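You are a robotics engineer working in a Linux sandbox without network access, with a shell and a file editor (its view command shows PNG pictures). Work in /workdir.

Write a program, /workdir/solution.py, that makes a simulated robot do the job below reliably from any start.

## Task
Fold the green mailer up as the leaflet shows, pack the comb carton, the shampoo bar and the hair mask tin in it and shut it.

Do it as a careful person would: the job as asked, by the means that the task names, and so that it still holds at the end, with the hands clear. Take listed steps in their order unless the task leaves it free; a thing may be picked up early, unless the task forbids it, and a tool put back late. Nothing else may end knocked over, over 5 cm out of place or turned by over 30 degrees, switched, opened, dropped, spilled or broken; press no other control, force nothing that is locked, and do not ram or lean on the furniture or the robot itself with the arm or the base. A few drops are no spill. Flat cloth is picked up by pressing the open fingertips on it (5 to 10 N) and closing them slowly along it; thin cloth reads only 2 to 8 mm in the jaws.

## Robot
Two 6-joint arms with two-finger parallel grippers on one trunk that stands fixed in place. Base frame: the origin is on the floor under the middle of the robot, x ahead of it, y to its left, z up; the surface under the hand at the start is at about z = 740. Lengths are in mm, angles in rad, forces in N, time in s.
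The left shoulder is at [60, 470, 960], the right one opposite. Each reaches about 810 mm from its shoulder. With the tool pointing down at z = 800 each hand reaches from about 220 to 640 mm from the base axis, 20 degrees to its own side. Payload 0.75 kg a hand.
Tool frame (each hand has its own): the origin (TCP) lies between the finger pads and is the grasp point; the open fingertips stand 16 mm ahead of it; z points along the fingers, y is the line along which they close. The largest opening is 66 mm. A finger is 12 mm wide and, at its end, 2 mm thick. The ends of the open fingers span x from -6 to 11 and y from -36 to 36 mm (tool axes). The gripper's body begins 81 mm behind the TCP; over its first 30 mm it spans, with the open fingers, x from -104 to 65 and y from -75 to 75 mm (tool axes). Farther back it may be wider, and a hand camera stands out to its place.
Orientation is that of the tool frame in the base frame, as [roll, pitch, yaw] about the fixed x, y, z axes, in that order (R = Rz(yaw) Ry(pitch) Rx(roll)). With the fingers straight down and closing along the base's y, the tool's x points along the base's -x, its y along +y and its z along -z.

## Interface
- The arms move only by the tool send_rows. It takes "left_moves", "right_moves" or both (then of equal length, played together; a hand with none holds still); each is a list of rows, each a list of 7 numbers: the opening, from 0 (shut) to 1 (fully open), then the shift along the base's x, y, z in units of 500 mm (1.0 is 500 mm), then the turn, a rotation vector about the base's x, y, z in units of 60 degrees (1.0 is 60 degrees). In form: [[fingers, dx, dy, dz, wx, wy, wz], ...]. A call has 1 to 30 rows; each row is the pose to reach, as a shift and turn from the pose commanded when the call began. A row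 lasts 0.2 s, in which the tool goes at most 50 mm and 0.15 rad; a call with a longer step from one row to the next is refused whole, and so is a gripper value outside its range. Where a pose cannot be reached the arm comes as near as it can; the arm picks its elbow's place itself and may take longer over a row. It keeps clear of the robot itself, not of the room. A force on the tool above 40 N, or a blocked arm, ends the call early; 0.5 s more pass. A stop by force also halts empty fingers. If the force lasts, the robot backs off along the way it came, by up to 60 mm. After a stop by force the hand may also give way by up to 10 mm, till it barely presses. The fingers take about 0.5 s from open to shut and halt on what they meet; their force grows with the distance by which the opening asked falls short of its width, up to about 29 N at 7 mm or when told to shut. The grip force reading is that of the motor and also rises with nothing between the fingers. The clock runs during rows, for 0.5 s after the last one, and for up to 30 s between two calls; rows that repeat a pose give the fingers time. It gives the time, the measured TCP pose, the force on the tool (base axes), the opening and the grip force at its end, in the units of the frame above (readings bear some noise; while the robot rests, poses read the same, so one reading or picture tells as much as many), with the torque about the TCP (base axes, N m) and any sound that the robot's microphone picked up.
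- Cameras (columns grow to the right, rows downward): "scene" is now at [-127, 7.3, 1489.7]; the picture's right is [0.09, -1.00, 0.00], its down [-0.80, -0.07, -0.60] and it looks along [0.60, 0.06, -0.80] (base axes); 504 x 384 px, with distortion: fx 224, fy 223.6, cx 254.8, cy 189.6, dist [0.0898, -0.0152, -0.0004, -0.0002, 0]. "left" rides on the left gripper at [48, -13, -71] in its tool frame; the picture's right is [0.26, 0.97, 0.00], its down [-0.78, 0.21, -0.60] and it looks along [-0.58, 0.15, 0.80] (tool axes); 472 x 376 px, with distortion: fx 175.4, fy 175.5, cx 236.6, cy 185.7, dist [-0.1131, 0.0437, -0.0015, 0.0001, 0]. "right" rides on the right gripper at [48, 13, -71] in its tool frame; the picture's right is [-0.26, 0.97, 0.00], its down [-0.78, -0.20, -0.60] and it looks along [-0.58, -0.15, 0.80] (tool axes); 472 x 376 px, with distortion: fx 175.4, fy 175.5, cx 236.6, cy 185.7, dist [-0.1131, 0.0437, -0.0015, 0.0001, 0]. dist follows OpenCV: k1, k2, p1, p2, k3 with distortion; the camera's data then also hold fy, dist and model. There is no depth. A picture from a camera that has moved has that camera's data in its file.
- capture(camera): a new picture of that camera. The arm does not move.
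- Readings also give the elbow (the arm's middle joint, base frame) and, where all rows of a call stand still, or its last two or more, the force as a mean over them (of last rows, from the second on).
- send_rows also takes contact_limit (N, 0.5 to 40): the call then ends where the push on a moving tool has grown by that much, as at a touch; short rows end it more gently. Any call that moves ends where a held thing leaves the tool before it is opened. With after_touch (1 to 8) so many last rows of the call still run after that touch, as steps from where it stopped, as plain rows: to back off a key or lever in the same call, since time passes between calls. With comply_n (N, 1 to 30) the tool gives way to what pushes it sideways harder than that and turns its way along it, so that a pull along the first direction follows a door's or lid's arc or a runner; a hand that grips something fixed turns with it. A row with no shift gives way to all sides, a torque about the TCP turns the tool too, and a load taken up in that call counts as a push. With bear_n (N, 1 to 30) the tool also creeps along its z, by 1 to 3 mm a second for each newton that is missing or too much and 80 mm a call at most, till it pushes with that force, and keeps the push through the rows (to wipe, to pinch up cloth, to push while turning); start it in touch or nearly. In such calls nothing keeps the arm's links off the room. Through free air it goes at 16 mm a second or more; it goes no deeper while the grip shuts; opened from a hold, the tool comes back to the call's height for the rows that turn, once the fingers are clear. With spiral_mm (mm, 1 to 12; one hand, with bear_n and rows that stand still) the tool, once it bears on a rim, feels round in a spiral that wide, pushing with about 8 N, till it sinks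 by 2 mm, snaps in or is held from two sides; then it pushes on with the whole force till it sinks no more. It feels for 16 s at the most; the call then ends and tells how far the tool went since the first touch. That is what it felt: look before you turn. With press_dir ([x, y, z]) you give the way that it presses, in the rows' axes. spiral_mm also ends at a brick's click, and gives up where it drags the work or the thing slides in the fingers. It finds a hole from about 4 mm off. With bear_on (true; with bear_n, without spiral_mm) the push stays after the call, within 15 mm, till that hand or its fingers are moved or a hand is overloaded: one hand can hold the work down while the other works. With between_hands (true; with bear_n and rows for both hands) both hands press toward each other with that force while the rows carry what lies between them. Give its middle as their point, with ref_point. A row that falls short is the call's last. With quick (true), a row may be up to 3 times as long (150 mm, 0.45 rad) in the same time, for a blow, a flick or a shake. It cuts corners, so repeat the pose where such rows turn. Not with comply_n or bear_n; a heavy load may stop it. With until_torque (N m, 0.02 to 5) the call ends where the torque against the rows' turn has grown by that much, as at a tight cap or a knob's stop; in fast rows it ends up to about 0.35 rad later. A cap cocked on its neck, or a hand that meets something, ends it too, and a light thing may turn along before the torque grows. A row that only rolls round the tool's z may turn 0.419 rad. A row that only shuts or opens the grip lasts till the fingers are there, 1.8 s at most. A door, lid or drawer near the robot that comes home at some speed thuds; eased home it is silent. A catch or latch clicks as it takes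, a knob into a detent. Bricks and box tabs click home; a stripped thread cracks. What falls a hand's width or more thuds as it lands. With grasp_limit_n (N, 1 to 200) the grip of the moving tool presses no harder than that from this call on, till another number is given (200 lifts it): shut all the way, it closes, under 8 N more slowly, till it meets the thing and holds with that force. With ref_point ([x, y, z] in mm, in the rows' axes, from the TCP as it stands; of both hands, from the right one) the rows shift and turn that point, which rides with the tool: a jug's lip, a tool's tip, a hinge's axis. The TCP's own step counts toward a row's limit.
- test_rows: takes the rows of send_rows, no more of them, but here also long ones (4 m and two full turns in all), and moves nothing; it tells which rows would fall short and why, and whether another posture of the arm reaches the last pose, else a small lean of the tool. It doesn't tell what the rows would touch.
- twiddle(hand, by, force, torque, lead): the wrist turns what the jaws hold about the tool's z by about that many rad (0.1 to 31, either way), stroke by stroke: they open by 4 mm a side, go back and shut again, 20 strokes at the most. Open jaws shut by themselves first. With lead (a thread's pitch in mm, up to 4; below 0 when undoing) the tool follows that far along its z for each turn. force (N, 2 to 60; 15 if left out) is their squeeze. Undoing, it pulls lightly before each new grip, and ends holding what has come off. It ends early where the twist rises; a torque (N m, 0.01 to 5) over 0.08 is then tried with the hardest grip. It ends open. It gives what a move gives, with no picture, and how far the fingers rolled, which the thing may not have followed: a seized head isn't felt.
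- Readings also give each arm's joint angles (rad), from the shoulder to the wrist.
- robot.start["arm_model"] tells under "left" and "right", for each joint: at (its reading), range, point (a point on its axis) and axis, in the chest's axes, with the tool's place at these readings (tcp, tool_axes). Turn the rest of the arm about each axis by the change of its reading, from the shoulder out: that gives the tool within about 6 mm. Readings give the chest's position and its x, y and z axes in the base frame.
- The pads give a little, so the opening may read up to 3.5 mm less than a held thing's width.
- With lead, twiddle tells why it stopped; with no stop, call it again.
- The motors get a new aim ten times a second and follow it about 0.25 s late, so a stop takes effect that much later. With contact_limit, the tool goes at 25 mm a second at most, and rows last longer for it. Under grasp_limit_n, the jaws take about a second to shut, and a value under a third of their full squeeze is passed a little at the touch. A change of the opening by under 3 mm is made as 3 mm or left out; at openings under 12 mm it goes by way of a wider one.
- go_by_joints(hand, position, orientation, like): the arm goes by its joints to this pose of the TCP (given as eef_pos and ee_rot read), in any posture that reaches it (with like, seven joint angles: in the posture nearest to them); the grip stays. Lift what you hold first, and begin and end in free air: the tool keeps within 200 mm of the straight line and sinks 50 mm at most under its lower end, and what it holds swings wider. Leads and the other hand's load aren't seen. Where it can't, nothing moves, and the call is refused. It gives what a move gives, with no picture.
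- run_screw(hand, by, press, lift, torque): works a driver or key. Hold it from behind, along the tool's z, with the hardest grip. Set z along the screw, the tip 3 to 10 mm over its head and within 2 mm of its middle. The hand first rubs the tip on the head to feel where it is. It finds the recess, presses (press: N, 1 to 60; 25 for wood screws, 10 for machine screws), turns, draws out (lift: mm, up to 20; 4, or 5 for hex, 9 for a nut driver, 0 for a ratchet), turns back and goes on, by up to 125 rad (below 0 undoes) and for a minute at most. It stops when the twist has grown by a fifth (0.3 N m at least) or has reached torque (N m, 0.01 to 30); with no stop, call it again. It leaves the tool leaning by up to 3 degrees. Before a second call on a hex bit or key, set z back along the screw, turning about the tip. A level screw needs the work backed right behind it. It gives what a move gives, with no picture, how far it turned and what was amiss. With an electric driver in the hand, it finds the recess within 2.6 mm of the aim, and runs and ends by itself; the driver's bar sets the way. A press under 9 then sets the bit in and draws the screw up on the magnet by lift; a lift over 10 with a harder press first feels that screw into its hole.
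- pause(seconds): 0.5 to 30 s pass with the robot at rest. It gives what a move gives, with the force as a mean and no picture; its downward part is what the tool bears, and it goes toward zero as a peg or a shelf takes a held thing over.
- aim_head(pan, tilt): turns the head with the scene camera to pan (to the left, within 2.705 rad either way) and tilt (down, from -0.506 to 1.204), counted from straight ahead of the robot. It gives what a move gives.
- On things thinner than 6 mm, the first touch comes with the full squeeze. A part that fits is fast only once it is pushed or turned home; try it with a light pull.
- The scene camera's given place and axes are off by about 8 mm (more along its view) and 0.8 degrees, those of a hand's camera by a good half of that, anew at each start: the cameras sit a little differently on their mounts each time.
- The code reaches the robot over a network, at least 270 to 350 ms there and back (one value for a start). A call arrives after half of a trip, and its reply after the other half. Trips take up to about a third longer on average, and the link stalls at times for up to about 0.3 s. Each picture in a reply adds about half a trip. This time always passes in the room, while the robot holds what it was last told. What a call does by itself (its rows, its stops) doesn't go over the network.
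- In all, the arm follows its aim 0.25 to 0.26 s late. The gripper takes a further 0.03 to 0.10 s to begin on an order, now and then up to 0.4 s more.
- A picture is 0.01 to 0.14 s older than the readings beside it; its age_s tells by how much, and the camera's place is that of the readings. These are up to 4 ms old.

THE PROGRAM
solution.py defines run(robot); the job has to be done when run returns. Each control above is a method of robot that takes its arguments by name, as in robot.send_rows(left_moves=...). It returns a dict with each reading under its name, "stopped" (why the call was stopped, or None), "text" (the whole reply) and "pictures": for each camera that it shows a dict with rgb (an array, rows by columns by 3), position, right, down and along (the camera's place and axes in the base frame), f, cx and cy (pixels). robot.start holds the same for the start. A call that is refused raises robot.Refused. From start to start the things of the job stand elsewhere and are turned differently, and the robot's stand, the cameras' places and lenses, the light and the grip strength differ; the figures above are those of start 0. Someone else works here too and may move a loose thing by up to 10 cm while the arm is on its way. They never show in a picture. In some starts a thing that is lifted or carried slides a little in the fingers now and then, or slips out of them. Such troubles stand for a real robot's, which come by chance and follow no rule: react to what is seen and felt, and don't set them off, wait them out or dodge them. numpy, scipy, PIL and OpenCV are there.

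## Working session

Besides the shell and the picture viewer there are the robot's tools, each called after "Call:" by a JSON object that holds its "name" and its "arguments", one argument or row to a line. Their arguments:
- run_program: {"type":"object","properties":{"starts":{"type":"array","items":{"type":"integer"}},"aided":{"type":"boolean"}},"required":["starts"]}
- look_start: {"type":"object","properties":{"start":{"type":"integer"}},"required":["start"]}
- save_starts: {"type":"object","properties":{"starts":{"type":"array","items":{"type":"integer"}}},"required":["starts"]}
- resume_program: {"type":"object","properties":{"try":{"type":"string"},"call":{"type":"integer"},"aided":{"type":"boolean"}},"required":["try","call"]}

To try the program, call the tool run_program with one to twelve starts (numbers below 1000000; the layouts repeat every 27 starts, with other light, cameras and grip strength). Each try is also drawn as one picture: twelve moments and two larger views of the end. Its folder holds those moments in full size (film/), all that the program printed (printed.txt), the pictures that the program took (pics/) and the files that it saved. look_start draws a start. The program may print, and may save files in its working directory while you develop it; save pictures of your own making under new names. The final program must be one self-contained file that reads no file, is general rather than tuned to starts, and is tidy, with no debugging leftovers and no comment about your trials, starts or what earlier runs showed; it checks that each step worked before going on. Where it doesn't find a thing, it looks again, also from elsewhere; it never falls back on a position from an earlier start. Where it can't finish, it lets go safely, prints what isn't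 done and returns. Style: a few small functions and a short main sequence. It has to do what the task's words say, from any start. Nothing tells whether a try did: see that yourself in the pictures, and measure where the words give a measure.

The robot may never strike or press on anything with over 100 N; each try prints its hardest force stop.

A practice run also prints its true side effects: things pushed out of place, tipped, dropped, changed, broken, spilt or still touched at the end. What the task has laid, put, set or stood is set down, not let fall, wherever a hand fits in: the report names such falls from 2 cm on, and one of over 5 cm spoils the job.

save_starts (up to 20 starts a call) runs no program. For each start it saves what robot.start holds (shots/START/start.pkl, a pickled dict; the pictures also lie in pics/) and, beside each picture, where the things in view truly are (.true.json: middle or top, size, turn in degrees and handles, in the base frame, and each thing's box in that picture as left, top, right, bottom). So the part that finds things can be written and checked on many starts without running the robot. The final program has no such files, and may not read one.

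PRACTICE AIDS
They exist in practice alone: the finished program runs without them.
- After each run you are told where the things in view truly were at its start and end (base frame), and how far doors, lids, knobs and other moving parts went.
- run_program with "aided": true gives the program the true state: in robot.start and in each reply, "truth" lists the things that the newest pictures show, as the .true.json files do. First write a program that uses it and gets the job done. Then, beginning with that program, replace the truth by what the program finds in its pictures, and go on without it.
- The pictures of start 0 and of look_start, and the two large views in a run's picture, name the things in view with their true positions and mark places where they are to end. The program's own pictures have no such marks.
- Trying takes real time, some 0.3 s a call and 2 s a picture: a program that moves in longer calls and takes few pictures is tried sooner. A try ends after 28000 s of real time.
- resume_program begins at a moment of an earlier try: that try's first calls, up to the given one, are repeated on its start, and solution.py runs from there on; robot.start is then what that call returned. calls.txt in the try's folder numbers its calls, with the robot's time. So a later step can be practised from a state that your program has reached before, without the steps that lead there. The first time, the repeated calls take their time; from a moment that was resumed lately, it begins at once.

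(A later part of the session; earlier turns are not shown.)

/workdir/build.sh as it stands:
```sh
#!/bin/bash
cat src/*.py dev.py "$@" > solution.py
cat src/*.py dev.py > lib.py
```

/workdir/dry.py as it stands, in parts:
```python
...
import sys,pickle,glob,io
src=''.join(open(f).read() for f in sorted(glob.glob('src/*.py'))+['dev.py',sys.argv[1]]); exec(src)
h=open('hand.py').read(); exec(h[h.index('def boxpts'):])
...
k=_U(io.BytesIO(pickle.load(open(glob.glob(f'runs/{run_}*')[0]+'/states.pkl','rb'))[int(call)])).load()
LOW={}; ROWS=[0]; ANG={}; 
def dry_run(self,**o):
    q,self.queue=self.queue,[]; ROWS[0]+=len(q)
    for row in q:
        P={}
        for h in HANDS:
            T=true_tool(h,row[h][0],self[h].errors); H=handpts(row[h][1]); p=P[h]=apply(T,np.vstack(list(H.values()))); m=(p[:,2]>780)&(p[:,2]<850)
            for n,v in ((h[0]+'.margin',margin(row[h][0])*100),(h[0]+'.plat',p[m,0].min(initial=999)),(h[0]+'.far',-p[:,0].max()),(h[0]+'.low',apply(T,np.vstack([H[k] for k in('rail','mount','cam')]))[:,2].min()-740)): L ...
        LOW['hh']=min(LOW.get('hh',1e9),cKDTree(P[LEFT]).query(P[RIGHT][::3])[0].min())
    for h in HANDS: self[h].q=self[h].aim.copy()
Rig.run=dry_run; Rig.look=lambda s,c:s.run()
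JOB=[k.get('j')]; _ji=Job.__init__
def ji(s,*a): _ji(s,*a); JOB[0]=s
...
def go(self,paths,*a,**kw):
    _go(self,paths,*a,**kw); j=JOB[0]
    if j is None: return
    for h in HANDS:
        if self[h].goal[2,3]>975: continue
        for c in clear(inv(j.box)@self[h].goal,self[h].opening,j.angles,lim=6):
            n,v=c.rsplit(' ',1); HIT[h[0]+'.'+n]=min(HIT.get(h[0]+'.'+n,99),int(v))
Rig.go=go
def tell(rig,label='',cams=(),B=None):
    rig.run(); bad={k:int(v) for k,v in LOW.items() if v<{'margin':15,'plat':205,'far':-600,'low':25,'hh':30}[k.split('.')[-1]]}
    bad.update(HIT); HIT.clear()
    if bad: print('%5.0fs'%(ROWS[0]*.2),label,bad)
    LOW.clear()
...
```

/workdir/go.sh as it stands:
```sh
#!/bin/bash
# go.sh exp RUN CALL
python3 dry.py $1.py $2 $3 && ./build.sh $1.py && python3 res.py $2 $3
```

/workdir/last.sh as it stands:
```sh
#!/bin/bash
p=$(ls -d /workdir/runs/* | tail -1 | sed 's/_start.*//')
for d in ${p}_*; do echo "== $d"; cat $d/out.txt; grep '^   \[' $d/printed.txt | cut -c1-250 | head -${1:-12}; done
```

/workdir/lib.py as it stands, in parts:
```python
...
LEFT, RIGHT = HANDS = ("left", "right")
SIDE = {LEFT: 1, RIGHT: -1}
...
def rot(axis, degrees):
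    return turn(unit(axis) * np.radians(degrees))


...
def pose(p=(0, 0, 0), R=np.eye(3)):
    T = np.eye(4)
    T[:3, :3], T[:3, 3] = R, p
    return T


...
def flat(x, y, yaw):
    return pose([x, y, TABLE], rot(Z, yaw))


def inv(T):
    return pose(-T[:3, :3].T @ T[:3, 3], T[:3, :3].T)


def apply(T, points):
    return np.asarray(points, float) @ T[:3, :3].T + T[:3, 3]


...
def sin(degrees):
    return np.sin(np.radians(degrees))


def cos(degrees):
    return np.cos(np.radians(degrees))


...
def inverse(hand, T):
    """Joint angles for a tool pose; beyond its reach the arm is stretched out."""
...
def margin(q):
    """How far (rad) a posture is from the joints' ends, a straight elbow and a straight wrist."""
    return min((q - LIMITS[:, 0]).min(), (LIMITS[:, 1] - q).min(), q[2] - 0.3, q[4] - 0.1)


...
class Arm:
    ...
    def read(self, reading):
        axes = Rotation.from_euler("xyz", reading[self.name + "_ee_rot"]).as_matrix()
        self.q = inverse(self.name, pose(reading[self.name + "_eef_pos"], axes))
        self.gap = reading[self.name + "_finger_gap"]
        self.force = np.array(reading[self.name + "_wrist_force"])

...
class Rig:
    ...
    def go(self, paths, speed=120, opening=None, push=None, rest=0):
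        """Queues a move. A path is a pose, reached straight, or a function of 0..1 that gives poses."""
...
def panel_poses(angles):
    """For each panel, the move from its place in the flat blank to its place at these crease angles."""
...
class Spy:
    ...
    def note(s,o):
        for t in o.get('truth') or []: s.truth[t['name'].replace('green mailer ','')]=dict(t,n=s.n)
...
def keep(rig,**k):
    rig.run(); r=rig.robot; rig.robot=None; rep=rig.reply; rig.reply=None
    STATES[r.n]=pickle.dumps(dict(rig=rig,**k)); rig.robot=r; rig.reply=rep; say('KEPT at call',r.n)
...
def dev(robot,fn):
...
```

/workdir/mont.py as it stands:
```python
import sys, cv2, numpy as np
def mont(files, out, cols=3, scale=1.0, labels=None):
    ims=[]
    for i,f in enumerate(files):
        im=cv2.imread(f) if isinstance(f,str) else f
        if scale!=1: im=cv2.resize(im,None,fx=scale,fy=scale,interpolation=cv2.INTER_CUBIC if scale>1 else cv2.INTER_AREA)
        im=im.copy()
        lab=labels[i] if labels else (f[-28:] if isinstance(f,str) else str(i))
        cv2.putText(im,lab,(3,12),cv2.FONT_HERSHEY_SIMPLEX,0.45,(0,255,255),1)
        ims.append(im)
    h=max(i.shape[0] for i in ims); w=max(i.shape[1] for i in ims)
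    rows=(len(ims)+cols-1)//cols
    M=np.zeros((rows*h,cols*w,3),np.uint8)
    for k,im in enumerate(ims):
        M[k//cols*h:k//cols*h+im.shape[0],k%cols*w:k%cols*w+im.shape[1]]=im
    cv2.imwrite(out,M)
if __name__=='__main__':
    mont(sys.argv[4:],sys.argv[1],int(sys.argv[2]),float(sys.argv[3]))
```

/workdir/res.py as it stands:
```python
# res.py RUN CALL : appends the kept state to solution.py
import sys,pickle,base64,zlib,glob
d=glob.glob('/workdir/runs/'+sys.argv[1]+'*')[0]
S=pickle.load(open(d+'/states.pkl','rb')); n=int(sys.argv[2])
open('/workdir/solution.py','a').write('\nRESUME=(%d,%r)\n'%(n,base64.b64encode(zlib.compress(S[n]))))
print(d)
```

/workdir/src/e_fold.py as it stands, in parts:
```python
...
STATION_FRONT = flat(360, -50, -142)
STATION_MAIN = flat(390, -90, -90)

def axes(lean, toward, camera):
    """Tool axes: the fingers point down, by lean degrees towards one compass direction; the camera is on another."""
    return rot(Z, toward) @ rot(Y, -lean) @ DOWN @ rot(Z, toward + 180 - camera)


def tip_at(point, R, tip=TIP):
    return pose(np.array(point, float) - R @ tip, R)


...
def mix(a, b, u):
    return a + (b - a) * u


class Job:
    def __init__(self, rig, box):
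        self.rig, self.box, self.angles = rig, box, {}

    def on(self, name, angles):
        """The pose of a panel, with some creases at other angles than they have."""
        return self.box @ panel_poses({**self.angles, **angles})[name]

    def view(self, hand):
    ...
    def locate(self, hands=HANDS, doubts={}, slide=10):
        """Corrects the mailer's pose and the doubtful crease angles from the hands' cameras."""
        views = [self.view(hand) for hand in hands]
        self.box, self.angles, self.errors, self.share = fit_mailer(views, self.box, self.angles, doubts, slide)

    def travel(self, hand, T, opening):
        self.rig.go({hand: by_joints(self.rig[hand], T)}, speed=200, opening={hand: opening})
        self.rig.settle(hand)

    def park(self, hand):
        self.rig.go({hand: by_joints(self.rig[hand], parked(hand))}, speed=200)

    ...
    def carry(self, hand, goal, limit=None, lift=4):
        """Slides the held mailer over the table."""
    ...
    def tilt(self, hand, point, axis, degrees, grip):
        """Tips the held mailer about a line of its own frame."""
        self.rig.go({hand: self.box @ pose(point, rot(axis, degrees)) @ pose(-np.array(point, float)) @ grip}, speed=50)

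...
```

Call:
{"name": "resume_program", "arguments": {
  "try": "runs/037_start9",
  "call": 62,
  "aided": true
}}

```text
start 9: the program ran to its end; ended at 167 s after 17 calls; force stops 0; side effects: order box right back ear is still touched; picture: runs/038_start9/film.png
truly, at the start (base frame, mm): green mailer middle [345.0, -78.0, 741.0], turned -98.0 degrees; comb carton middle [568.0, 249.0, 748.0], turned 157.0 degrees; green mailer inside top [349.0, -79.0, 743.0], turned -98.0 degrees; shampoo bar middle [431.0, 246.0, 750.0], turned 174.0 degrees; hair mask tin middle [485.0, 117.0, 749.0], turned -18.0 degrees; green mailer left inner wall middle [374.0, 126.0, 741.0], turned to 0.0 degrees (shut 90.0, open 0.0); green mailer front wall middle [252.0, -65.0, 741.0], turned to 0.0 degrees (shut 90.0, open 0.0); green mailer back wall middle [439.0, -91.0, 741.0], turned to -0.0 degrees (shut 90.0, open 0.0); green mailer right outer wall middle [327.0, -206.0, 741.0], turned to -0.0 degrees (shut 90.0, open 0.0); green mailer left wall top middle [368.0, 88.0, 741.0], turned to 0.0 degrees (shut 90.0, open 0.0); green mailer right front ear middle [237.0, -180.0, 741.0], turned to -0.0 degrees (shut 90.0, open 0.0); green mailer right back ear middle [421.0, -206.0, 741.0], turned to 0.0 degrees (shut 90.0, open 0.0); green mailer right wall top middle [322.0, -244.0, 741.0], turned to 0.0 degrees (shut 90.0, open 0.0); green mailer left outer wall middle [363.0, 50.0, 741.0], turned to -0.0 degrees (shut 90.0, open 0.0); green mailer left front ear middle [269.0, 50.0, 741.0], turned to -0.0 degrees (shut 90.0, open 0.0); green mailer left back ear middle [453.0, 24.0, 741.0], turned to 0.0 degrees (shut 90.0, open 0.0)
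truly, at the end (base frame, mm): green mailer middle [389.0, -60.0, 742.0], turned -148.0 degrees; comb carton middle [568.0, 249.0, 748.0], turned 157.0 degrees; green mailer inside top [392.0, -63.0, 743.0], turned -148.0 degrees; shampoo bar middle [431.0, 246.0, 750.0], turned 174.0 degrees; hair mask tin middle [637.0, 0.0, 749.0], turned -3.0 degrees; green mailer right back ear middle [329.0, -134.0, 775.0], turned to 89.4 degrees (shut 90.0, open 0.0); green mailer right outer wall middle [280.0, -128.0, 742.0], turned to 0.0 degrees (shut 90.0, open 0.0); green mailer right wall top middle [247.0, -149.0, 742.0], turned to 0.1 degrees (shut 90.0, open 0.0); green mailer right front ear middle [254.0, -60.0, 775.0], turned to -20.3 degrees (shut 90.0, open 0.0); green mailer back wall middle [420.0, -109.0, 777.0], turned to 92.3 degrees (shut 90.0, open 0.0); green mailer front wall middle [357.0, -7.0, 777.0], turned to 85.0 degrees (shut 90.0, open 0.0); green mailer right lid wing middle [326.0, -163.0, 870.0], turned to 0.6 degrees (shut 90.0, open 0.0); green mailer right inner wall middle [215.0, -169.0, 742.0], turned to 0.1 degrees (shut 90.0, open 0.0); green mailer left front ear middle [449.0, 61.0, 775.0], turned to -20.3 degrees (shut 90.0, open 0.0); green mailer lid middle [418.0, -106.0, 870.0], turned to -0.1 degrees (shut 90.0, open 0.0); green mailer left outer wall middle [499.0, 8.0, 742.0], turned to -0.0 degrees (shut 90.0, open 0.0)
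truly, parts that move: green mailer left inner wall turns from 90 (shut) to 0 (open) degrees: 0 at the start, 0 to 0 on the way, 0 at the end; green mailer front wall turns from 90 (shut) to 0 (open) degrees: 0 at the start, 0 to 151.2 on the way, 85 at the end; green mailer back wall turns from 90 (shut) to 0 (open) degrees: -0 at the start, -0.5 to 92.3 on the way, 92.3 at the end; green mailer right outer wall turns from 90 (shut) to 0 (open) degrees: -0 at the start, -0.3 to 0.5 on the way, 0 at the end; green mailer left wall top turns from 90 (shut) to 0 (open) degrees: 0 at the start, 0 to 0.2 on the way, 0.2 at the end; green mailer right front ear turns from 90 (shut) to 0 (open) degrees: -0 at the start, -44.3 to -0 on the way, -20.3 at the end; green mailer right back ear turns from 90 (shut) to 0 (open) degrees: 0 at the start, 0 to 90.5 on the way, 89.4 at the end; green mailer right wall top turns from 90 (shut) to 0 (open) degrees: 0 at the start, 0 to 0.2 on the way, 0.1 at the end
```

```bash
cd /workdir; sed -i "s/grep '^   \\\\\[' \$d\/printed.txt/grep '^   \\\\[[0-9]*\\\\] \\\\[' \$d\/printed.txt/" last.sh; cat last.sh | tail -1; ./last.sh; cat > pv.sh <<'EOF'
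#!/bin/bash
# pv.sh pattern N cols scale : montage of the last N pictures of the last run
d=$(ls -d /workdir/runs/* | tail -1); python3 mont.py v/a.png ${3:-3} ${4:-0.9} $(ls $d/pics/*.png | grep -E "$1" | tail -${2:-6})
EOF
chmod +x pv.sh; ./pv.sh . 8 4 0.75
```

```text
for d in ${p}_*; do echo "== $d"; cat $d/out.txt; grep '^   \[[0-9]*\] \[' $d/printed.txt | cut -c1-250 | head -${1:-12}; done
== /workdir/runs/038_start9
   [64] moved [-4.5  0.7  1.4] sd[0.9 0.9 0.3] fit0.68 err[-4.5  2.  -0.4]
   [67] moved [2.5 0.3 0.6] sd[1.1 0.8 0.3] fit0.87 err[-2.   2.3  0.2] rbe 57~1(59)
[70 156s] pinched box[387, -60, 741] -147 t0 | F85 lfe-20 rfe-20 rbe90 | l [ -53 -128  112] e[ 0 -1  0] F[1 0 0] g22 | r [90 66 39] e[0 0 0] F[-10  -5   8] g2
[73 160s] back 45 box[389, -58, 742] -147 t0 | F85 B44 lfe-20 rfe-20 rbe90 | l [ -53 -128  112] e[ 0 -1  0] F[ 2  0 -1] g22 | r [89 37 35] e[-1 -1  2] F[-1 -2 -5] g2
[76 163s] back 70 box[389, -60, 742] -148 t0 | F85 B69 lfe-20 rfe-20 rbe90 | l [ -53 -128  112] e[ 0 -1  0] F[ 1  0 -1] g22 | r [89 24 24] e[-1 -2  3] F[ -7 -10  14] g2
[79 166s] back 92 box[389, -60, 742] -148 t0 | F85 B92 lfe-20 rfe-20 rbe89 | l [ -53 -128  113] e[ 0 -1  0] F[ 0  0 -1] g22 | r [89 18  9] e[-1 -3  2] F[ -6 -11  16] g2
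KEPT at call 79
```

View /workdir/v/a.png

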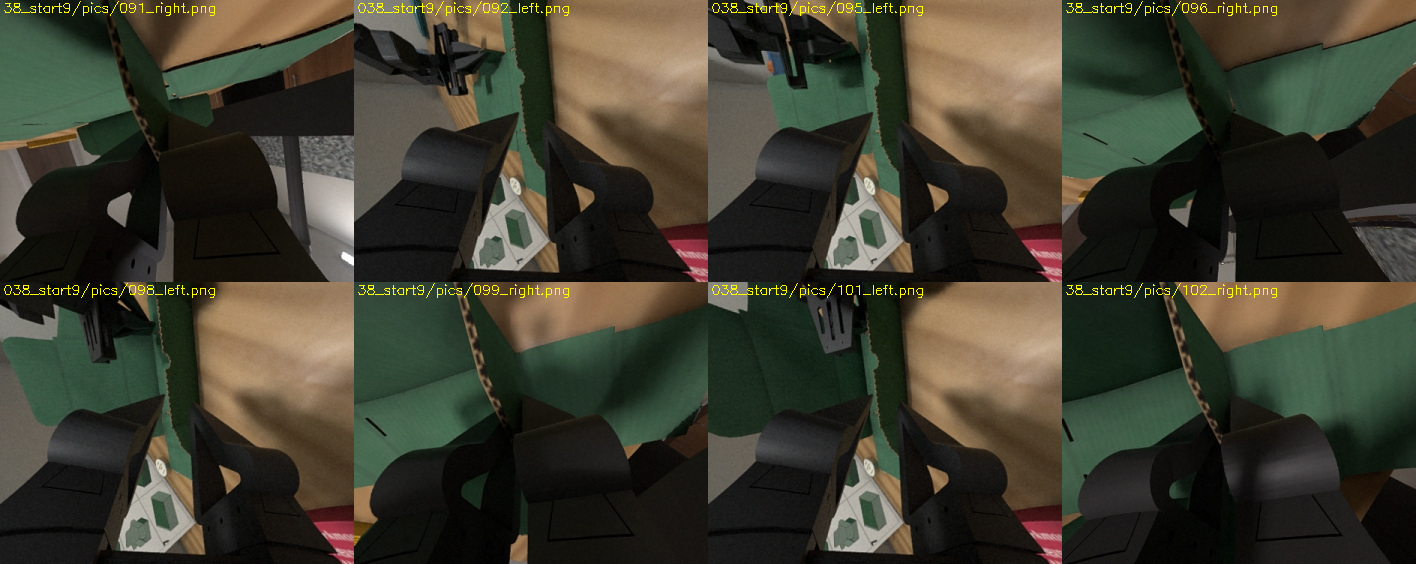

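```bash
cd /workdir; python3 - <<'EOF'
s=open('src/e_fold.py').read()
s=s.replace("STATION_MAIN = flat(390, -90, -90)","STATION_MAIN = flat(405, -85, -90)")
s=s.replace('''class Job:''','''def through(points, u):
    """The point at 0..1 of a line through evenly timed points."""
    return np.array([np.interp(u, np.linspace(0, 1, len(points)), column) for column in np.transpose(points)])


class Job:''')
s+='''
    def fold_back_ear(self):
        """The left hand sweeps the left back ear in, far enough for it to stay."""
        rig, ear = self.rig, "left back ear"
        def at(angle, out=0):
            lean, toward, height = through([(48, 10, 32), (43, 50, 40), (40, 78, 44)], angle / 160)
            point = apply(panel_poses({"back": 90, ear: angle})[ear], [-132 - out, 59 + height, -5])
            return self.box @ tip_at(point, axes(lean, toward, 90))
        self.travel(LEFT, pose([0, 0, 30]) @ at(-15, 45), 0)
        rig.go({LEFT: at(-15)})
        for start, end in ((-15, 45), (45, 90), (90, 130), (130, 165)):
            self.angles[ear] = end
            rig.go({LEFT: lambda u: at(mix(start, end, u))}, speed=70, rest=5 * (end > 140))
            self.note("ear %d" % end, LEFT)
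        self.angles[ear] = 85
        rig.go({LEFT: lambda u: at(mix(165, 70, u))})
        rig.go({LEFT: self.box @ tip_at([-190, -10, 100], axes(40, 40, 90))})
        self.locate([LEFT], {ear: 12})

    def fold_front_ear(self, hand):
        """One finger sweeps the ear in; then the jaws squeeze it against the front wall."""
        rig, s, ear = self.rig, -SIDE[hand], hand + " front ear"
        R = axes(20, 90 + 90 * s, 90 - 90 * s)
        at = lambda x, y, z, opening: self.box @ tip_at([s * x, y - opening / 2, z], R)
        self.travel(hand, at(135, -108, 95, 56), 56)
        rig.go({hand: at(130, -108, 18, 56)})
        self.angles[ear] = 120
        rig.go({hand: lambda u: at(*through([(130, -108), (130, -55), (118, -30), (97, -21), (76, -25)], u), 18, 56)}, speed=70)
        self.note("ear in", hand)
        self.angles[ear] = 170
        rig.go({hand: at(64, -51, 18, 12)}, speed=70, opening={hand: 0}, rest=5)
        self.note("squeezed", hand)
        self.angles[ear] = 90
        rig.go({hand: at(72, -22, 22, 56)}, opening={hand: 56})
        rig.go({hand: at(105, -22, 22, 56)})
        rig.go({hand: at(150, -22, 100, 56)})
        self.locate([hand], {ear: 12, "front": 4})

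    def fold_side(self, hand):
        rig, s = self.rig, -SIDE[hand]
        other = HANDS[hand == LEFT]
        outer, top, inner = (f"{hand} {name}" for name in ("outer", "top", "inner"))
        def at(x, z, lean=48, opening=0, forward=0):
            R = rot(X, forward) @ axes(lean, 90 + 90 * s, 90)
            return self.box @ tip_at([s * (x + opening / 2), -5, z], R)
        arc = lambda angle, r, lean=48: at(93 + r * cos(angle) + 3, r * sin(angle), lean)
        grip = inv(self.box) @ rig[other].goal
        self.travel(hand, at(262, 45), 0)
        self.tilt(other, [-s * 93, 0, 0], Y, -s * 5, grip)
        rig.go({hand: at(258, 5)}, speed=60)
        self.note("lifted", hand)
        rig.go({hand: at(230, 5)}, speed=50)
        rig.go({hand: arc(12, 132)}, speed=50)
        self.tilt(other, [-s * 93, 0, 0], Y, 0, grip)
        self.note("under", hand)
        for points in ([(12, 132), (28, 126), (42, 110)], [(42, 110), (55, 85), (68, 62)], [(68, 62), (92, 55)]):
            self.angles[outer] = points[-1][0]
            rig.go({hand: lambda u: arc(*through(points, u))}, speed=70)
            self.note("outer %d" % self.angles[outer], hand)
        rig.go({hand: at(97, 118, 35)}, speed=80)
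        self.note("up", hand)
        self.angles.update({top: 45, inner: 45})
        rig.go({hand: lambda u: at(*through([(97, 118, 35), (72, 114, 28), (54, 98, 18), (52, 78, 5)], u), forward=8 * u)}, speed=70)
        self.note("over", hand, other)
        rig.go({hand: at(54, 78, 0, 64, 8)}, opening={hand: 64}, rest=1)
        self.note("opened", hand)
        for x, z, opening in ((44, 58, 64), (48, 42, 52), (62, 29, 35)):
            rig.go({hand: at(x, z, 0, opening, 8)}, speed=50, opening={hand: opening})
            self.note("down %d" % z, hand)
        self.angles.update({outer: 90, top: 90, inner: 90})
        rig.go({hand: at(84, 22, 0, 11, 8)}, speed=50, opening={hand: 0}, rest=4)
        self.note("shut", hand, other, "scene")
'''
open('src/e_fold.py','w').write(s)
EOF
cat > e23.py <<'EOF'
def main(rig,j):
    j.park(LEFT); j.carry(RIGHT,STATION_MAIN,lift=0); rig.go({},push={RIGHT:[0,0,-18]})
    j.travel(LEFT,j.box@tip_at([-200,-20,130],axes(35,20,90)),0); j.locate()
    j.fold_back_ear(); keep(rig,j=j); j.fold_front_ear(LEFT); keep(rig,j=j); j.fold_side(LEFT); keep(rig,j=j)
def run(robot): dev(robot,main)
EOF
./go.sh e23 038 79
```

```text
Traceback (most recent call last):
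  File "/workdir/dry.py", line 38, in <module>
    main(**k); tell(k['rig'],'end'); print('rows time',ROWS[0]*.2)
    ~~~~^^^^^
  File "<string>", line 978, in main
  File "<string>", line 712, in travel
  File "/workdir/dry.py", line 24, in go
    _go(self,paths,*a,**kw); j=JOB[0]
    ~~~^^^^^^^^^^^^^^^^^^^^
  File "<string>", line 250, in go
Failed: the left hand cannot reach [379. 123. 883.]
```

```bash
cd /workdir; python3 - <<'EOF'
s=open('dry.py').read()
s=s.replace("JOB=[k.get","_margin=margin; margin=lambda q:1\nJOB=[k.get").replace("margin(row[h][0])*100","_margin(row[h][0])*100")
s=s.replace("        LOW['hh']=","            if _margin(row[h][0])<min(.15,WORST[0]): WORST[:]=_margin(row[h][0]),h[0]+str(np.degrees(row[h][0]).astype(int))\n        LOW['hh']=").replace("LOW={};","LOW={}; WORST=[9,''];")
s=s.replace("label,bad)","label,bad,WORST[1])\n    WORST[:]=9,''")
s=s.replace("src=''.join(open(f).read() for f in sorted(glob.glob('src/*.py'))+['dev.py',sys.argv[1]]); exec(src)","src=''.join(open(f).read() for f in sorted(glob.glob('src/*.py'))+['dev.py',sys.argv[1]]); open('/tmp/dry_src.py','w').write(src); exec(compile(src,'/tmp/dry_src.py','exec'))")
open('dry.py','w').write(s)
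EOF
sed -i 's/(43, 50, 40), (40, 78, 44)/(28, 45, 40), (38, 78, 44)/' src/e_fold.py; sed -i 's/axes(35,20,90)/axes(15,20,90)/' e23.py;  sed -i 's/\[-190, -10, 100\], axes(40, 40, 90)/[-170, -10, 100], axes(15, 40, 90)/' src/e_fold.py; ./go.sh e23 038 79
```

```text
Traceback (most recent call last):
  File "/workdir/dry.py", line 41, in <module>
    main(**k); tell(k['rig'],'end'); print('rows time',ROWS[0]*.2)
    ~~~~^^^^^
  File "/tmp/dry_src.py", line 979, in main
    j.fold_back_ear(); keep(rig,j=j); j.fold_front_ear(LEFT); keep(rig,j=j); j.fold_side(LEFT); keep(rig,j=j)
    ~~~~~~~~~~~~~~~^^
  File "/tmp/dry_src.py", line 841, in fold_back_ear
    rig.go({LEFT: lambda u: at(mix(start, end, u))}, speed=70, rest=5 * (end > 140))
    ~~~~~~^^^^^^^^^^^^^^^^^^^^^^^^^^^^^^^^^^^^^^^^^^^^^^^^^^^^^^^^^^^^^^^^^^^^^^^^^^
  File "/workdir/dry.py", line 26, in go
    _go(self,paths,*a,**kw); j=JOB[0]
    ~~~^^^^^^^^^^^^^^^^^^^^
  File "/tmp/dry_src.py", line 250, in go
    raise Failed(f"the {hand} hand cannot reach {poses[-1][:3, 3].round()}")
Failed: the left hand cannot reach [432.  47. 790.]
```

```bash
cd /workdir; ./build.sh e23.py; cat > t.py <<'EOF'
from lib import *
B=STATION_MAIN
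for p in ([-132,70,33],[-120,27,36],[-95,17,40],[-65,25,42],[-49,43,44]):
    print(p)
    for lean in (20,30,40,48,55):
        print('  ',lean,[np.degrees(inverse(LEFT,B@tip_at(p,axes(lean,t,90)))[[2,3,4,5]]).astype(int).tolist() for t in (0,20,45,60,78,90)])
EOF
python3 t.py
```

```text
[-132, 70, 33]
   20 [[64, 19, 52, -149], [71, 13, 44, -145], [73, 0, 39, -133], [72, -9, 41, -126], [68, -16, 47, -120], [64, -19, 53, -118]]
   30 [[73, 34, 44, -164], [81, 28, 30, -161], [85, -1, 22, -133], [83, -21, 26, -113], [78, -32, 36, -104], [72, -34, 45, -104]]
   40 [[79, 53, 41, 176], [89, 59, 22, 167], [94, -6, 5, -127], [92, -59, 15, -75], [85, -57, 31, -79], [78, -52, 42, -85]]
   48 [[82, 69, 42, 160], [94, 91, 23, 134], [99, -175, 8, 40], [97, -108, 16, -25], [89, -79, 32, -56], [81, -68, 43, -70]]
   55 [[85, 81, 45, 148], [97, 112, 29, 113], [103, -177, 20, 43], [101, -132, 24, -2], [92, -95, 36, -40], [83, -79, 46, -59]]
[-120, 27, 36]
   20 [[74, 19, 47, -147], [79, 12, 39, -141], [80, -3, 37, -127], [79, -11, 39, -119], [74, -18, 46, -113], [70, -20, 52, -112]]
   30 [[82, 36, 39, -163], [89, 28, 26, -158], [91, -8, 20, -122], [89, -28, 25, -103], [83, -35, 37, -96], [77, -36, 46, -97]]
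   40 [[88, 58, 36, 173], [96, 67, 18, 162], [99, -55, 4, -74], [97, -67, 17, -63], [89, -59, 33, -72], [82, -53, 44, -80]]
   48 [[91, 75, 37, 155], [101, 105, 21, 124], [105, -156, 12, 26], [101, -106, 20, -23], [93, -78, 35, -52], [84, -67, 46, -66]]
   55 [[93, 88, 42, 142], [104, 124, 28, 104], [108, -166, 23, 36], [104, -126, 28, -3], [95, -92, 39, -38], [86, -77, 50, -56]]
[-95, 17, 40]
   20 [[69, 17, 49, -143], [74, 10, 41, -137], [76, -4, 39, -124], [74, -12, 43, -117], [69, -18, 50, -112], [64, -20, 56, -111]]
   30 [[78, 33, 39, -158], [85, 24, 27, -151], [87, -11, 22, -117], [84, -27, 29, -101], [77, -34, 41, -97], [71, -34, 50, -98]]
   40 [[85, 56, 35, 178], [94, 60, 17, 172], [96, -47, 7, -80], [92, -60, 20, -68], [84, -55, 36, -75], [76, -50, 48, -82]]
   48 [[89, 75, 36, 159], [99, 103, 18, 128], [101, -138, 10, 10], [97, -96, 21, -32], [88, -73, 37, -57], [78, -63, 49, -70]]
   55 [[92, 89, 40, 144], [102, 126, 25, 105], [105, -157, 21, 29], [100, -117, 28, -10], [90, -86, 41, -43], [80, -73, 52, -60]]
[-65, 25, 42]
   20 [[58, 16, 54, -139], [63, 8, 47, -134], [65, -4, 45, -123], [62, -11, 49, -117], [56, -17, 56, -114], [49, -19, 63, -113]]
   30 [[69, 30, 43, -152], [76, 19, 31, -144], [77, -10, 27, -117], [74, -24, 34, -104], [66, -31, 46, -100], [58, -32, 56, -102]]
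   40 [[77, 50, 36, -173], [85, 47, 18, -173], [87, -33, 12, -93], [83, -51, 23, -77], [74, -50, 40, -82], [64, -46, 52, -88]]
   48 [[81, 70, 36, 167], [91, 91, 16, 142], [93, -113, 8, -14], [89, -83, 22, -45], [78, -66, 40, -65], [67, -59, 52, -77]]
   55 [[84, 85, 38, 151], [95, 121, 22, 112], [97, -148, 17, 21], [92, -107, 26, -20], [80, -80, 42, -51], [69, -68, 54, -67]]
[-49, 43, 44]
   20 [[44, 15, 61, -137], [52, 8, 53, -133], [54, -3, 51, -124], [51, -10, 54, -119], [42, -15, 63, -117], [33, -17, 71, -117]]
   30 [[58, 27, 48, -149], [67, 17, 35, -142], [69, -8, 32, -119], [65, -21, 38, -108], [56, -28, 50, -105], [46, -30, 61, -106]]
   40 [[68, 46, 39, -167], [78, 40, 21, -165], [80, -24, 15, -104], [76, -44, 26, -86], [65, -46, 43, -88], [54, -44, 55, -94]]
   48 [[73, 64, 37, 174], [84, 78, 17, 156], [86, -87, 7, -41], [82, -74, 22, -55], [70, -62, 41, -72], [58, -56, 54, -83]]
   55 [[76, 79, 39, 159], [88, 111, 20, 122], [90, -142, 14, 14], [85, -100, 25, -29], [73, -76, 42, -58], [60, -66, 55, -74]]
```

```bash
cd /workdir; python3 - <<'EOF'
s=open('src/e_fold.py').read()
s=s.replace('''            lean, toward, height = through([(48, 10, 32), (28, 45, 40), (38, 78, 44)], angle / 160)
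''','''            height, *way = through([(30, 48, 5, 140), (34, 40, 15, 130), (38, 27, 45, 100), (42, 32, 70, 90),
                                    (44, 38, 80, 90)], angle / 160)
''').replace("[-132 - out, 59 + height, -5]","[-134 - out, 59 + height, -5]").replace("tip_at(point, axes(lean, toward, 90))","tip_at(point, axes(*way))")
s=s.replace("axes(lean, 90 + 90 * s, 90)","axes(lean, 90 + 90 * s, 90 - s * max(lean - 10, 0))")
s=s.replace("for start, end in ((-15, 45), (45, 90)","for start, end in ((-15, 20), (20, 45), (45, 65), (65, 90)")
open('src/e_fold.py','w').write(s)
EOF
./go.sh e23 038 79
```

```text
   16s ear 20 {'r.plat': 203, 'r.fing-right back ear': 0, 'r.mount-front': 5, 'r.mount-right front ear': 6, 'r.fing-back': 0, 'r.fing-lid': 2, 'r.rail-back': 0, 'r.rail-lid': 0, 'r.rail-right wing': 0, 'r.body-lid': 0, 'r.body-tuck': 0, 'r.body-right wing': 0, 'r.mount-back': 4, 'r.mount-lid': 1, 'r.mount-right back ear': 3, 'r.mount-right wing': 0, 'l.fing-left back ear': 0, 'l.rail-left wing': 2} 
   16s ear 45 {'l.fing-left back ear': 0, 'l.rail-left wing': 1, 'r.fing-right back ear': 0, 'r.mount-front': 5, 'r.mount-right front ear': 6} 
   17s ear 65 {'l.fing-left back ear': 0, 'r.fing-right back ear': 0, 'r.mount-front': 5, 'r.mount-right front ear': 6} 
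   18s ear 90 {'l.fing-left back ear': 1, 'r.fing-right back ear': 0, 'r.mount-front': 5, 'r.mount-right front ear': 6} 
   19s ear 130 {'l.fing-left back ear': 5, 'r.fing-right back ear': 0, 'r.mount-front': 5, 'r.mount-right front ear': 6} 
   20s ear 165 {'hh': 24, 'r.fing-right back ear': 0, 'r.mount-front': 5, 'r.mount-right front ear': 6} 
   23s keep {'l.cam-left wing': 0, 'r.fing-right back ear': 0, 'r.mount-front': 5, 'r.mount-right front ear': 6} 
   30s ear in {'l.plat': 199, 'r.fing-right back ear': 0, 'r.mount-front': 5, 'r.mount-right front ear': 6, 'l.fing-left front ear': 2} 
   31s squeezed {'l.fing-front': 1, 'l.fing-left front ear': 0, 'r.fing-right back ear': 0, 'r.mount-front': 5, 'r.mount-right front ear': 6} 
   32s keep {'l.fing-left front ear': 0, 'r.fing-right back ear': 0, 'r.mount-front': 5, 'r.mount-right front ear': 6} 
   46s lifted {'l.margin': 10, 'l.low': 13, 'r.fing-right back ear': 0, 'r.mount-front': 5, 'r.mount-right front ear': 5} l[ 22  31 115  78  44 169]
   48s under {'l.margin': 9, 'l.low': 13, 'r.fing-right back ear': 0, 'r.mount-front': 5, 'r.mount-right front ear': 5} l[ 27  36 111  82  42 169]Traceback (most recent call last):
  File "/workdir/dry.py", line 41, in <module>
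    main(**k); tell(k['rig'],'end'); print('rows time',ROWS[0]*.2)
    ~~~~^^^^^
  File "/tmp/dry_src.py", line 980, in main
    j.fold_back_ear(); keep(rig,j=j); j.fold_front_ear(LEFT); keep(rig,j=j); j.fold_side(LEFT); keep(rig,j=j)
                                                                             ~~~~~~~~~~~^^^^^^
  File "/tmp/dry_src.py", line 887, in fold_side
    rig.go({hand: lambda u: arc(*through(points, u))}, speed=70)
    ~~~~~~^^^^^^^^^^^^^^^^^^^^^^^^^^^^^^^^^^^^^^^^^^^^^^^^^^^^^^
  File "/workdir/dry.py", line 26, in go
    _go(self,paths,*a,**kw); j=JOB[0]
    ~~~^^^^^^^^^^^^^^^^^^^^
  File "/tmp/dry_src.py", line 250, in go
    raise Failed(f"the {hand} hand cannot reach {poses[-1][:3, 3].round()}")
Failed: the left hand cannot reach [398. 104. 825.]
```

```bash
cd /workdir; ./build.sh e23.py; cat > t.py <<'EOF'
from lib import *
for B in (STATION_MAIN,flat(405,-85,-78)):
  for p in ([-258,-5,5],[-175,-5,75],[-97,-5,55],[-97,-5,118]):
    print(p)
    for lean,t in ((48,0),(40,0),(40,-15),(30,0),(20,0)):
        print('  ',lean,t,[np.degrees(inverse(LEFT,B@tip_at(p,axes(lean,t,c)))[[3,4,5]]).astype(int).tolist() for c in (60,90,120,150)])
EOF
python3 t.py
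```

```text
[-258, -5, 5]
   48 0 [[86, 43, 95], [86, 43, 126], [86, 43, 156], [86, 43, -173]]
   40 0 [[75, 36, 108], [75, 36, 139], [75, 36, 169], [75, 36, -160]]
   40 -15 [[60, 47, 125], [60, 47, 156], [60, 47, -173], [60, 47, -143]]
   30 0 [[55, 31, 131], [55, 31, 161], [55, 31, -168], [55, 31, -137]]
   20 0 [[32, 32, 156], [32, 32, -172], [32, 32, -142], [31, 32, -112]]
[-175, -5, 75]
   48 0 [[78, 39, 119], [78, 39, 149], [77, 39, 179], [77, 39, -149]]
   40 0 [[61, 36, 136], [61, 36, 167], [61, 36, -162], [60, 36, -132]]
   40 -15 [[53, 49, 147], [53, 49, 177], [53, 49, -152], [53, 49, -122]]
   30 0 [[39, 37, 159], [39, 37, -169], [39, 37, -139], [38, 38, -109]]
   20 0 [[21, 44, 178], [21, 44, -151], [21, 44, -121], [21, 44, -91]]
[-97, -5, 55]
   48 0 [[77, 34, 127], [77, 34, 158], [77, 34, -171], [76, 34, -141]]
   40 0 [[57, 33, 148], [57, 33, 178], [57, 33, -151], [56, 33, -120]]
   40 -15 [[51, 47, 156], [51, 47, -172], [51, 47, -142], [51, 47, -112]]
   30 0 [[34, 38, 171], [34, 38, -157], [33, 38, -127], [33, 38, -97]]
   20 0 [[17, 47, -171], [17, 47, -141], [17, 47, -111], [17, 48, -81]]
[-97, -5, 118]
   48 0 [[66, 37, 140], [66, 37, 171], [66, 37, -158], [66, 37, -127]]
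   40 0 [[48, 38, 159], [48, 38, -170], [48, 38, -139], [47, 38, -109]]
   40 -15 [[46, 52, 164], [46, 52, -165], [46, 52, -134], [46, 53, -104]]
   30 0 [[29, 45, 178], [29, 45, -151], [29, 45, -121], [28, 45, -90]]
   20 0 [[15, 55, -168], [15, 55, -138], [15, 56, -108], [15, 56, -78]]
[-258, -5, 5]
   48 0 [[119, 39, 77], [119, 39, 107], [119, 38, 137], [119, 38, 168]]
   40 0 [[109, 28, 90], [109, 28, 121], [109, 28, 151], [108, 28, -177]]
   40 -15 [[84, 35, 115], [84, 35, 145], [83, 35, 175], [83, 35, -153]]
   30 0 [[80, 19, 123], [79, 19, 154], [79, 19, -175], [78, 19, -144]]
   20 0 [[36, 20, 169], [35, 20, -159], [35, 20, -129], [35, 20, -98]]
[-175, -5, 75]
   48 0 [[103, 27, 107], [102, 27, 138], [102, 27, 168], [102, 27, -160]]
   40 0 [[76, 22, 135], [76, 22, 166], [75, 22, -162], [74, 22, -132]]
   40 -15 [[64, 35, 148], [64, 35, 178], [64, 35, -151], [63, 35, -120]]
   30 0 [[39, 25, 174], [38, 25, -155], [38, 25, -124], [38, 25, -94]]
   20 0 [[17, 35, -163], [17, 35, -132], [17, 36, -102], [16, 36, -72]]
[-97, -5, 55]
   48 0 [[98, 22, 118], [98, 22, 149], [97, 22, 179], [97, 22, -149]]
   40 0 [[64, 20, 153], [64, 20, -176], [63, 20, -145], [63, 20, -114]]
   40 -15 [[58, 34, 160], [58, 34, -169], [58, 34, -138], [57, 34, -108]]
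   30 0 [[29, 28, -171], [29, 28, -140], [29, 28, -110], [29, 28, -80]]
   20 0 [[13, 41, -154], [13, 41, -124], [12, 41, -94], [12, 41, -64]]
[-97, -5, 118]
   48 0 [[77, 23, 141], [77, 23, 171], [76, 23, -157], [76, 23, -126]]
   40 0 [[47, 25, 172], [46, 25, -157], [46, 25, -126], [46, 26, -96]]
   40 -15 [[49, 39, 172], [49, 39, -157], [49, 39, -127], [48, 39, -97]]
   30 0 [[23, 35, -163], [23, 36, -133], [23, 36, -103], [23, 36, -73]]
   20 0 [[11, 49, -151], [11, 49, -121], [11, 49, -91], [11, 50, -61]]
```

```bash
cd /workdir; python3 - <<'EOF'
s=open('src/e_fold.py').read()
s=s.replace('''        def at(x, z, lean=48, opening=0, forward=0):
            R = rot(X, forward) @ axes(lean, 90 + 90 * s, 90 - s * max(lean - 10, 0))''','''        def at(x, z, lean=43, opening=0, forward=0):
            R = rot(X, forward) @ axes(lean, 90 + 90 * s, 90 - s * np.interp(lean, [10, 43], [0, 90]))''')
s=s.replace("arc = lambda angle, r, lean=48:","arc = lambda angle, r, lean=43:")
s=s.replace("([(12, 132), (28, 126), (42, 110)], [(42, 110), (55, 85), (68, 62)], [(68, 62), (92, 55)])","([(12, 132), (28, 126), (42, 110)], [(42, 110), (55, 85), (68, 62)], [(68, 62, 43), (92, 55, 38)])")
s=s.replace("at(97, 118, 35)","at(97, 118, 30)").replace("(97, 118, 35), (72, 114, 28), (54, 98, 18)","(97, 118, 30), (72, 114, 22), (54, 98, 12)")
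s=s.replace("[-170, -10, 100], axes(15, 40, 90)","[-170, -20, 100], axes(15, 60, 90)")
open('src/e_fold.py','w').write(s)
s=open('dry.py').read()
s=s.replace("HIT[h[0]+'.'+n]=min","\n            if h in paths and len(paths)==1: HIT[h[0]+'.'+n]=min")
open('dry.py','w').write(s)
EOF
./go.sh e23 038 79
```

```text
   16s ear 20 {'r.plat': 203, 'r.fing-back': 0, 'r.fing-lid': 2, 'r.rail-back': 0, 'r.rail-lid': 0, 'r.rail-right wing': 0, 'r.body-lid': 0, 'r.body-tuck': 0, 'r.body-right wing': 0, 'r.mount-back': 4, 'r.mount-lid': 1, 'r.mount-right back ear': 3, 'r.mount-right wing': 0, 'l.fing-left back ear': 0, 'l.rail-left wing': 2} 
   16s ear 45 {'l.fing-left back ear': 0, 'l.rail-left wing': 1} 
   17s ear 65 {'l.fing-left back ear': 0} 
   18s ear 90 {'l.fing-left back ear': 1} 
   19s ear 130 {'l.fing-left back ear': 5} 
   20s ear 165 {'hh': 24} 
   23s keep {'l.cam-left wing': 0} 
   30s ear in {'l.plat': 199, 'l.fing-left front ear': 2} 
   31s squeezed {'l.fing-front': 1, 'l.fing-left front ear': 0} 
   33s keep {'l.fing-left front ear': 0} 
   36s lifted {'l.low': 23, 'r.fing-right back ear': 0, 'r.mount-front': 5, 'r.mount-right front ear': 5} 
   37s under {'l.low': 23, 'r.fing-right back ear': 0, 'r.mount-front': 5, 'r.mount-right front ear': 6} 
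   38s outer 42 {'l.fing-left inner': 0} 
   39s outer 68 {'l.fing-left top': 1, 'l.fing-left inner': 0} 
   40s outer 92 {'l.fing-left outer': 3, 'l.fing-left top': 3, 'l.fing-left inner': 5, 'l.rail-left wing': 0} 
   41s up {'l.fing-left inner': 4} 
   45s down 58 {'l.fing-left inner': 0} 
   45s down 42 {'l.fing-left inner': 0} 
   46s down 29 {'l.fing-left front ear': 5, 'l.fing-left back ear': 3, 'l.fing-left outer': 4, 'l.fing-left top': 5, 'l.fing-left inner': 0} 
   47s shut {'l.fing-left front ear': 0, 'l.fing-left back ear': 4, 'l.fing-left outer': 2, 'l.fing-left top': 0, 'l.fing-left inner': 2} 
rows time 46.800000000000004
/workdir/runs/038_start9
```

```bash
cd /workdir; sed -i 's/\[s \* (x + opening \/ 2), -5, z\]/[s * (x + opening \/ 2), -15 + 1.2 * forward, z]/' src/e_fold.py; sed -i 's/(34, 40, 15, 130), (38, 27, 45, 100)/(34, 41, 20, 130), (38, 29, 52, 100)/' src/e_fold.py; ./go.sh e23 038 79 | tail -n +2 | cut -c1-150
```

```text
   16s ear 45 {'l.fing-left back ear': 0, 'l.rail-left wing': 6} 
   18s ear 65 {'l.margin': 11, 'l.fing-left back ear': 0} l[  47   38   95   29   12 -136]
   18s ear 90 {'l.fing-left back ear': 1} 
   19s ear 130 {'l.fing-left back ear': 5} 
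   20s ear 165 {'hh': 24} 
   30s ear in {'l.plat': 199, 'l.fing-left front ear': 2} 
   31s squeezed {'l.fing-front': 1, 'l.fing-left front ear': 0} 
   32s keep {'l.fing-left front ear': 0} 
   35s lifted {'l.low': 23, 'r.fing-right back ear': 0, 'r.mount-front': 5, 'r.mount-right front ear': 5} 
   37s under {'l.low': 23, 'r.fing-right back ear': 0, 'r.mount-front': 5, 'r.mount-right front ear': 6} 
   38s outer 42 {'l.fing-left inner': 0} 
   39s outer 68 {'l.fing-left top': 1, 'l.fing-left inner': 0} 
   40s outer 92 {'l.fing-left outer': 3, 'l.fing-left top': 3, 'l.fing-left inner': 5} 
   41s up {'l.fing-left inner': 4} 
   45s down 58 {'l.fing-left inner': 0} 
   45s down 42 {'l.fing-left inner': 0} 
   45s down 29 {'l.fing-left front ear': 5, 'l.fing-left back ear': 4, 'l.fing-left outer': 4, 'l.fing-left top': 5, 'l.fing-left inner': 0} 
   47s shut {'l.fing-left front ear': 0, 'l.fing-left back ear': 4, 'l.fing-left outer': 2, 'l.fing-left top': 0, 'l.fing-left inner': 2} 
rows time 46.6
/workdir/runs/038_start9
```

Call:
{"name": "resume_program", "arguments": {
  "try": "runs/038_start9",
  "call": 79,
  "aided": true
}}

```text
start 9: the program ran to its end; ended at 212 s after 21 calls; force stops 1, the hardest at 40 N; side effects: order box right back ear is still touched; order box left front ear is still touched; picture: runs/039_start9/film.png
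truly, at the start (base frame, mm): green mailer middle [345.0, -78.0, 741.0], turned -98.0 degrees; comb carton middle [568.0, 249.0, 748.0], turned 157.0 degrees; green mailer inside top [349.0, -79.0, 743.0], turned -98.0 degrees; shampoo bar middle [431.0, 246.0, 750.0], turned 174.0 degrees; hair mask tin middle [485.0, 117.0, 749.0], turned -18.0 degrees; green mailer left inner wall middle [374.0, 126.0, 741.0], turned to 0.0 degrees (shut 90.0, open 0.0); green mailer front wall middle [252.0, -65.0, 741.0], turned to 0.0 degrees (shut 90.0, open 0.0); green mailer back wall middle [439.0, -91.0, 741.0], turned to -0.0 degrees (shut 90.0, open 0.0); green mailer right outer wall middle [327.0, -206.0, 741.0], turned to -0.0 degrees (shut 90.0, open 0.0); green mailer left wall top middle [368.0, 88.0, 741.0], turned to 0.0 degrees (shut 90.0, open 0.0); green mailer right front ear middle [237.0, -180.0, 741.0], turned to -0.0 degrees (shut 90.0, open 0.0); green mailer right back ear middle [421.0, -206.0, 741.0], turned to 0.0 degrees (shut 90.0, open 0.0); green mailer right wall top middle [322.0, -244.0, 741.0], turned to 0.0 degrees (shut 90.0, open 0.0); green mailer left outer wall middle [363.0, 50.0, 741.0], turned to -0.0 degrees (shut 90.0, open 0.0); green mailer left front ear middle [269.0, 50.0, 741.0], turned to -0.0 degrees (shut 90.0, open 0.0); green mailer left back ear middle [453.0, 24.0, 741.0], turned to 0.0 degrees (shut 90.0, open 0.0)
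truly, at the end (base frame, mm): green mailer middle [442.0, -93.0, 744.0], turned -104.0 degrees; comb carton middle [568.0, 249.0, 748.0], turned 157.0 degrees; green mailer inside top [446.0, -94.0, 745.0], turned -104.0 degrees; shampoo bar middle [431.0, 246.0, 750.0], turned 174.0 degrees; hair mask tin middle [637.0, 0.0, 749.0], turned -3.0 degrees; green mailer right back ear middle [449.0, -192.0, 775.0], turned to 82.3 degrees (shut 90.0, open 0.0); green mailer right outer wall middle [410.0, -218.0, 741.0], turned to 1.4 degrees (shut 90.0, open 0.0); green mailer left front ear middle [433.0, 23.0, 778.0], turned to 39.5 degrees (shut 90.0, open 0.0); green mailer right wall top middle [400.0, -255.0, 742.0], turned to 0.1 degrees (shut 90.0, open 0.0); green mailer right front ear middle [352.0, -189.0, 776.0], turned to -20.3 degrees (shut 90.0, open 0.0); green mailer left outer wall middle [474.0, 32.0, 744.0], turned to -4.9 degrees (shut 90.0, open 0.0); green mailer left wall top middle [484.0, 70.0, 742.0], turned to 3.0 degrees (shut 90.0, open 0.0); green mailer back wall middle [497.0, -108.0, 779.0], turned to 92.2 degrees (shut 90.0, open 0.0); green mailer right inner wall middle [390.0, -292.0, 742.0], turned to 0.1 degrees (shut 90.0, open 0.0); green mailer left back ear middle [494.0, -14.0, 779.0], turned to 89.3 degrees (shut 90.0, open 0.0); green mailer front wall middle [389.0, -80.0, 779.0], turned to 98.6 degrees (shut 90.0, open 0.0)
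truly, parts that move: green mailer left inner wall turns from 90 (shut) to 0 (open) degrees: 0 at the start, 0 to 0.2 on the way, 0.2 at the end; green mailer front wall turns from 90 (shut) to 0 (open) degrees: 0 at the start, 0 to 98.8 on the way, 98.6 at the end; green mailer back wall turns from 90 (shut) to 0 (open) degrees: -0 at the start, -0 to 92.4 on the way, 92.2 at the end; green mailer right outer wall turns from 90 (shut) to 0 (open) degrees: -0 at the start, -0 to 1.9 on the way, 1.4 at the end; green mailer left wall top turns from 90 (shut) to 0 (open) degrees: 0 at the start, 0 to 3.4 on the way, 3 at the end; green mailer right front ear turns from 90 (shut) to 0 (open) degrees: -0 at the start, -20.3 to -0 on the way, -20.3 at the end; green mailer right back ear turns from 90 (shut) to 0 (open) degrees: 0 at the start, 0 to 90.5 on the way, 82.3 at the end; green mailer right wall top turns from 90 (shut) to 0 (open) degrees: 0 at the start, 0 to 0.1 on the way, 0.1 at the end
```

```bash
cd /workdir; ./last.sh
```

```text
== /workdir/runs/039_start9
   [83] moved [-9.1  6.6 -6.5] sd[0.6 0.7 0.2] fit0.56 err[-0.6 -0.3 -0.3]
[86 187s] ear 20 box[417, -76, 742] -96 t0 | B92 rfe-20 lbe20 rbe83 lw1 | l [-136   52   32] e[-2  2 -2] F[ 16  -9 -10] g0 | r [95 21  9] e[-2 -5  2] F[-6 -2 19] g2
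[88 189s] ear 45 box[417, -76, 744] -96 t2 | B92 lfe-20 rfe-20 lbe32 rbe83 RO1 lw17 | l [-134   40   37] e[-8  8  1] F[16 -5 -9] g0 | r [96 21  9] e[-1 -5  1] F[-8 -4 18] g2
[90 191s] ear 65 box[416, -77, 744] -95 t1 | B92 lfe-20 rfe-20 lbe60 rbe83 RO1 lw78 | l [-120   25   37] e[-5  4 -1] F[-1  5 -8] g0 | r [96 21  9] e[-1 -4  1] F[-7 -4 18] g2
[92 194s] ear 90 box[416, -77, 743] -95 t1 | B92 lfe-20 rfe-20 lbe82 rbe83 lw113 | l [-103   19   39] e[-6  4 -1] F[-8 19  4] g0 | r [96 21  9] e[-1 -4  1] F[-6 -3 17] g2
[94 196s] ear 130 box[417, -77, 743] -95 t1 | F84 B92 lfe-20 rfe-20 lbe125 rbe83 lw117 | l [-73  23  42] e[-7  2 -2] F[-10  19   4] g0 | r [96 22  8] e[-1 -4  1] F[-6 -2 18] g2
[96 198s] ear 165 box[418, -77, 743] -96 t1 | F84 B92 rfe-20 lbe163 rbe83 lid-3 lw130 | l [-50  38  41] e[-1 -3 -4] F[-12  20   4] g0 | r [96 22  8] e[-1 -4  1] F[-5 -2 18] g2
   [98] moved [3.2 2.4 0.9] sd[1.1 1.4 0.4] fit0.64 err[1.6 1.9 0.6] lbe 87~12(?)
KEPT at call 98
                                                                                             ~~^^^^^
  File "solution.py", line 980, in main
    j.fold_back_ear(); keep(rig,j=j); j.fold_front_ear(LEFT); keep(rig,j=j); j.fold_side(LEFT); keep(rig,j=j)
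                                      ~~~~~~~~~~~~~~~~^^^^^^
  File "solution.py", line 858, in fold_front_ear
    self.note("ear in", hand)
    ~~~~~~~~~^^^^^^^^^^^^^^^^
  File "solution.py", line 960, in _note
    tell(self.rig,label,cams,self.box)
    ~~~~^^^^^^^^^^^^^^^^^^^^^^^^^^^^^^
  File "solution.py", line 928, in tell
    rig.run(); r=rig.robot; n0=r.n
    ~~~~~~~^^
  File "solution.py", line 287, in run
    raise Failed(self.reply["stopped"] or "short")
<run_path>.Failed: stopped in row 13 (left hand): the force on the tool passed its limit at 40 N (the readings are from after the stop); the commanded pose is now the measured one

   [100] ['stops so far: 1, the hardest at 40 N', 'stopped in row 13 (left hand): the force on the tool passed its limit at 40 N (the readings are from after the stop); the commanded pose is now the measured one']
```

```bash
cd /workdir; ls runs/039_start9/film; ./pv.sh left 8 4 0.75; python3 - <<'EOF'
import cv2,glob
from mont import mont
f=sorted(glob.glob('/workdir/runs/039_start9/film/*'))
ims=[cv2.imread(x) for x in f]; print([i.shape for i in ims][:2])
mont([i[i.shape[0]//8:i.shape[0]*5//8,i.shape[1]//6:i.shape[1]*5//6] for i in ims[6:12]],'/workdir/v/b.png',3,1.4,[x[-16:] for x in f[6:12]])
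EOF
```

```text
00_143s.png
01_152s.png
02_152s.png
03_160s.png
04_174s.png
05_174s.png
06_185s.png
07_185s.png
08_196s.png
09_208s.png
10_208s.png
11_212s.png
[(400, 640, 3), (400, 640, 3)]
```

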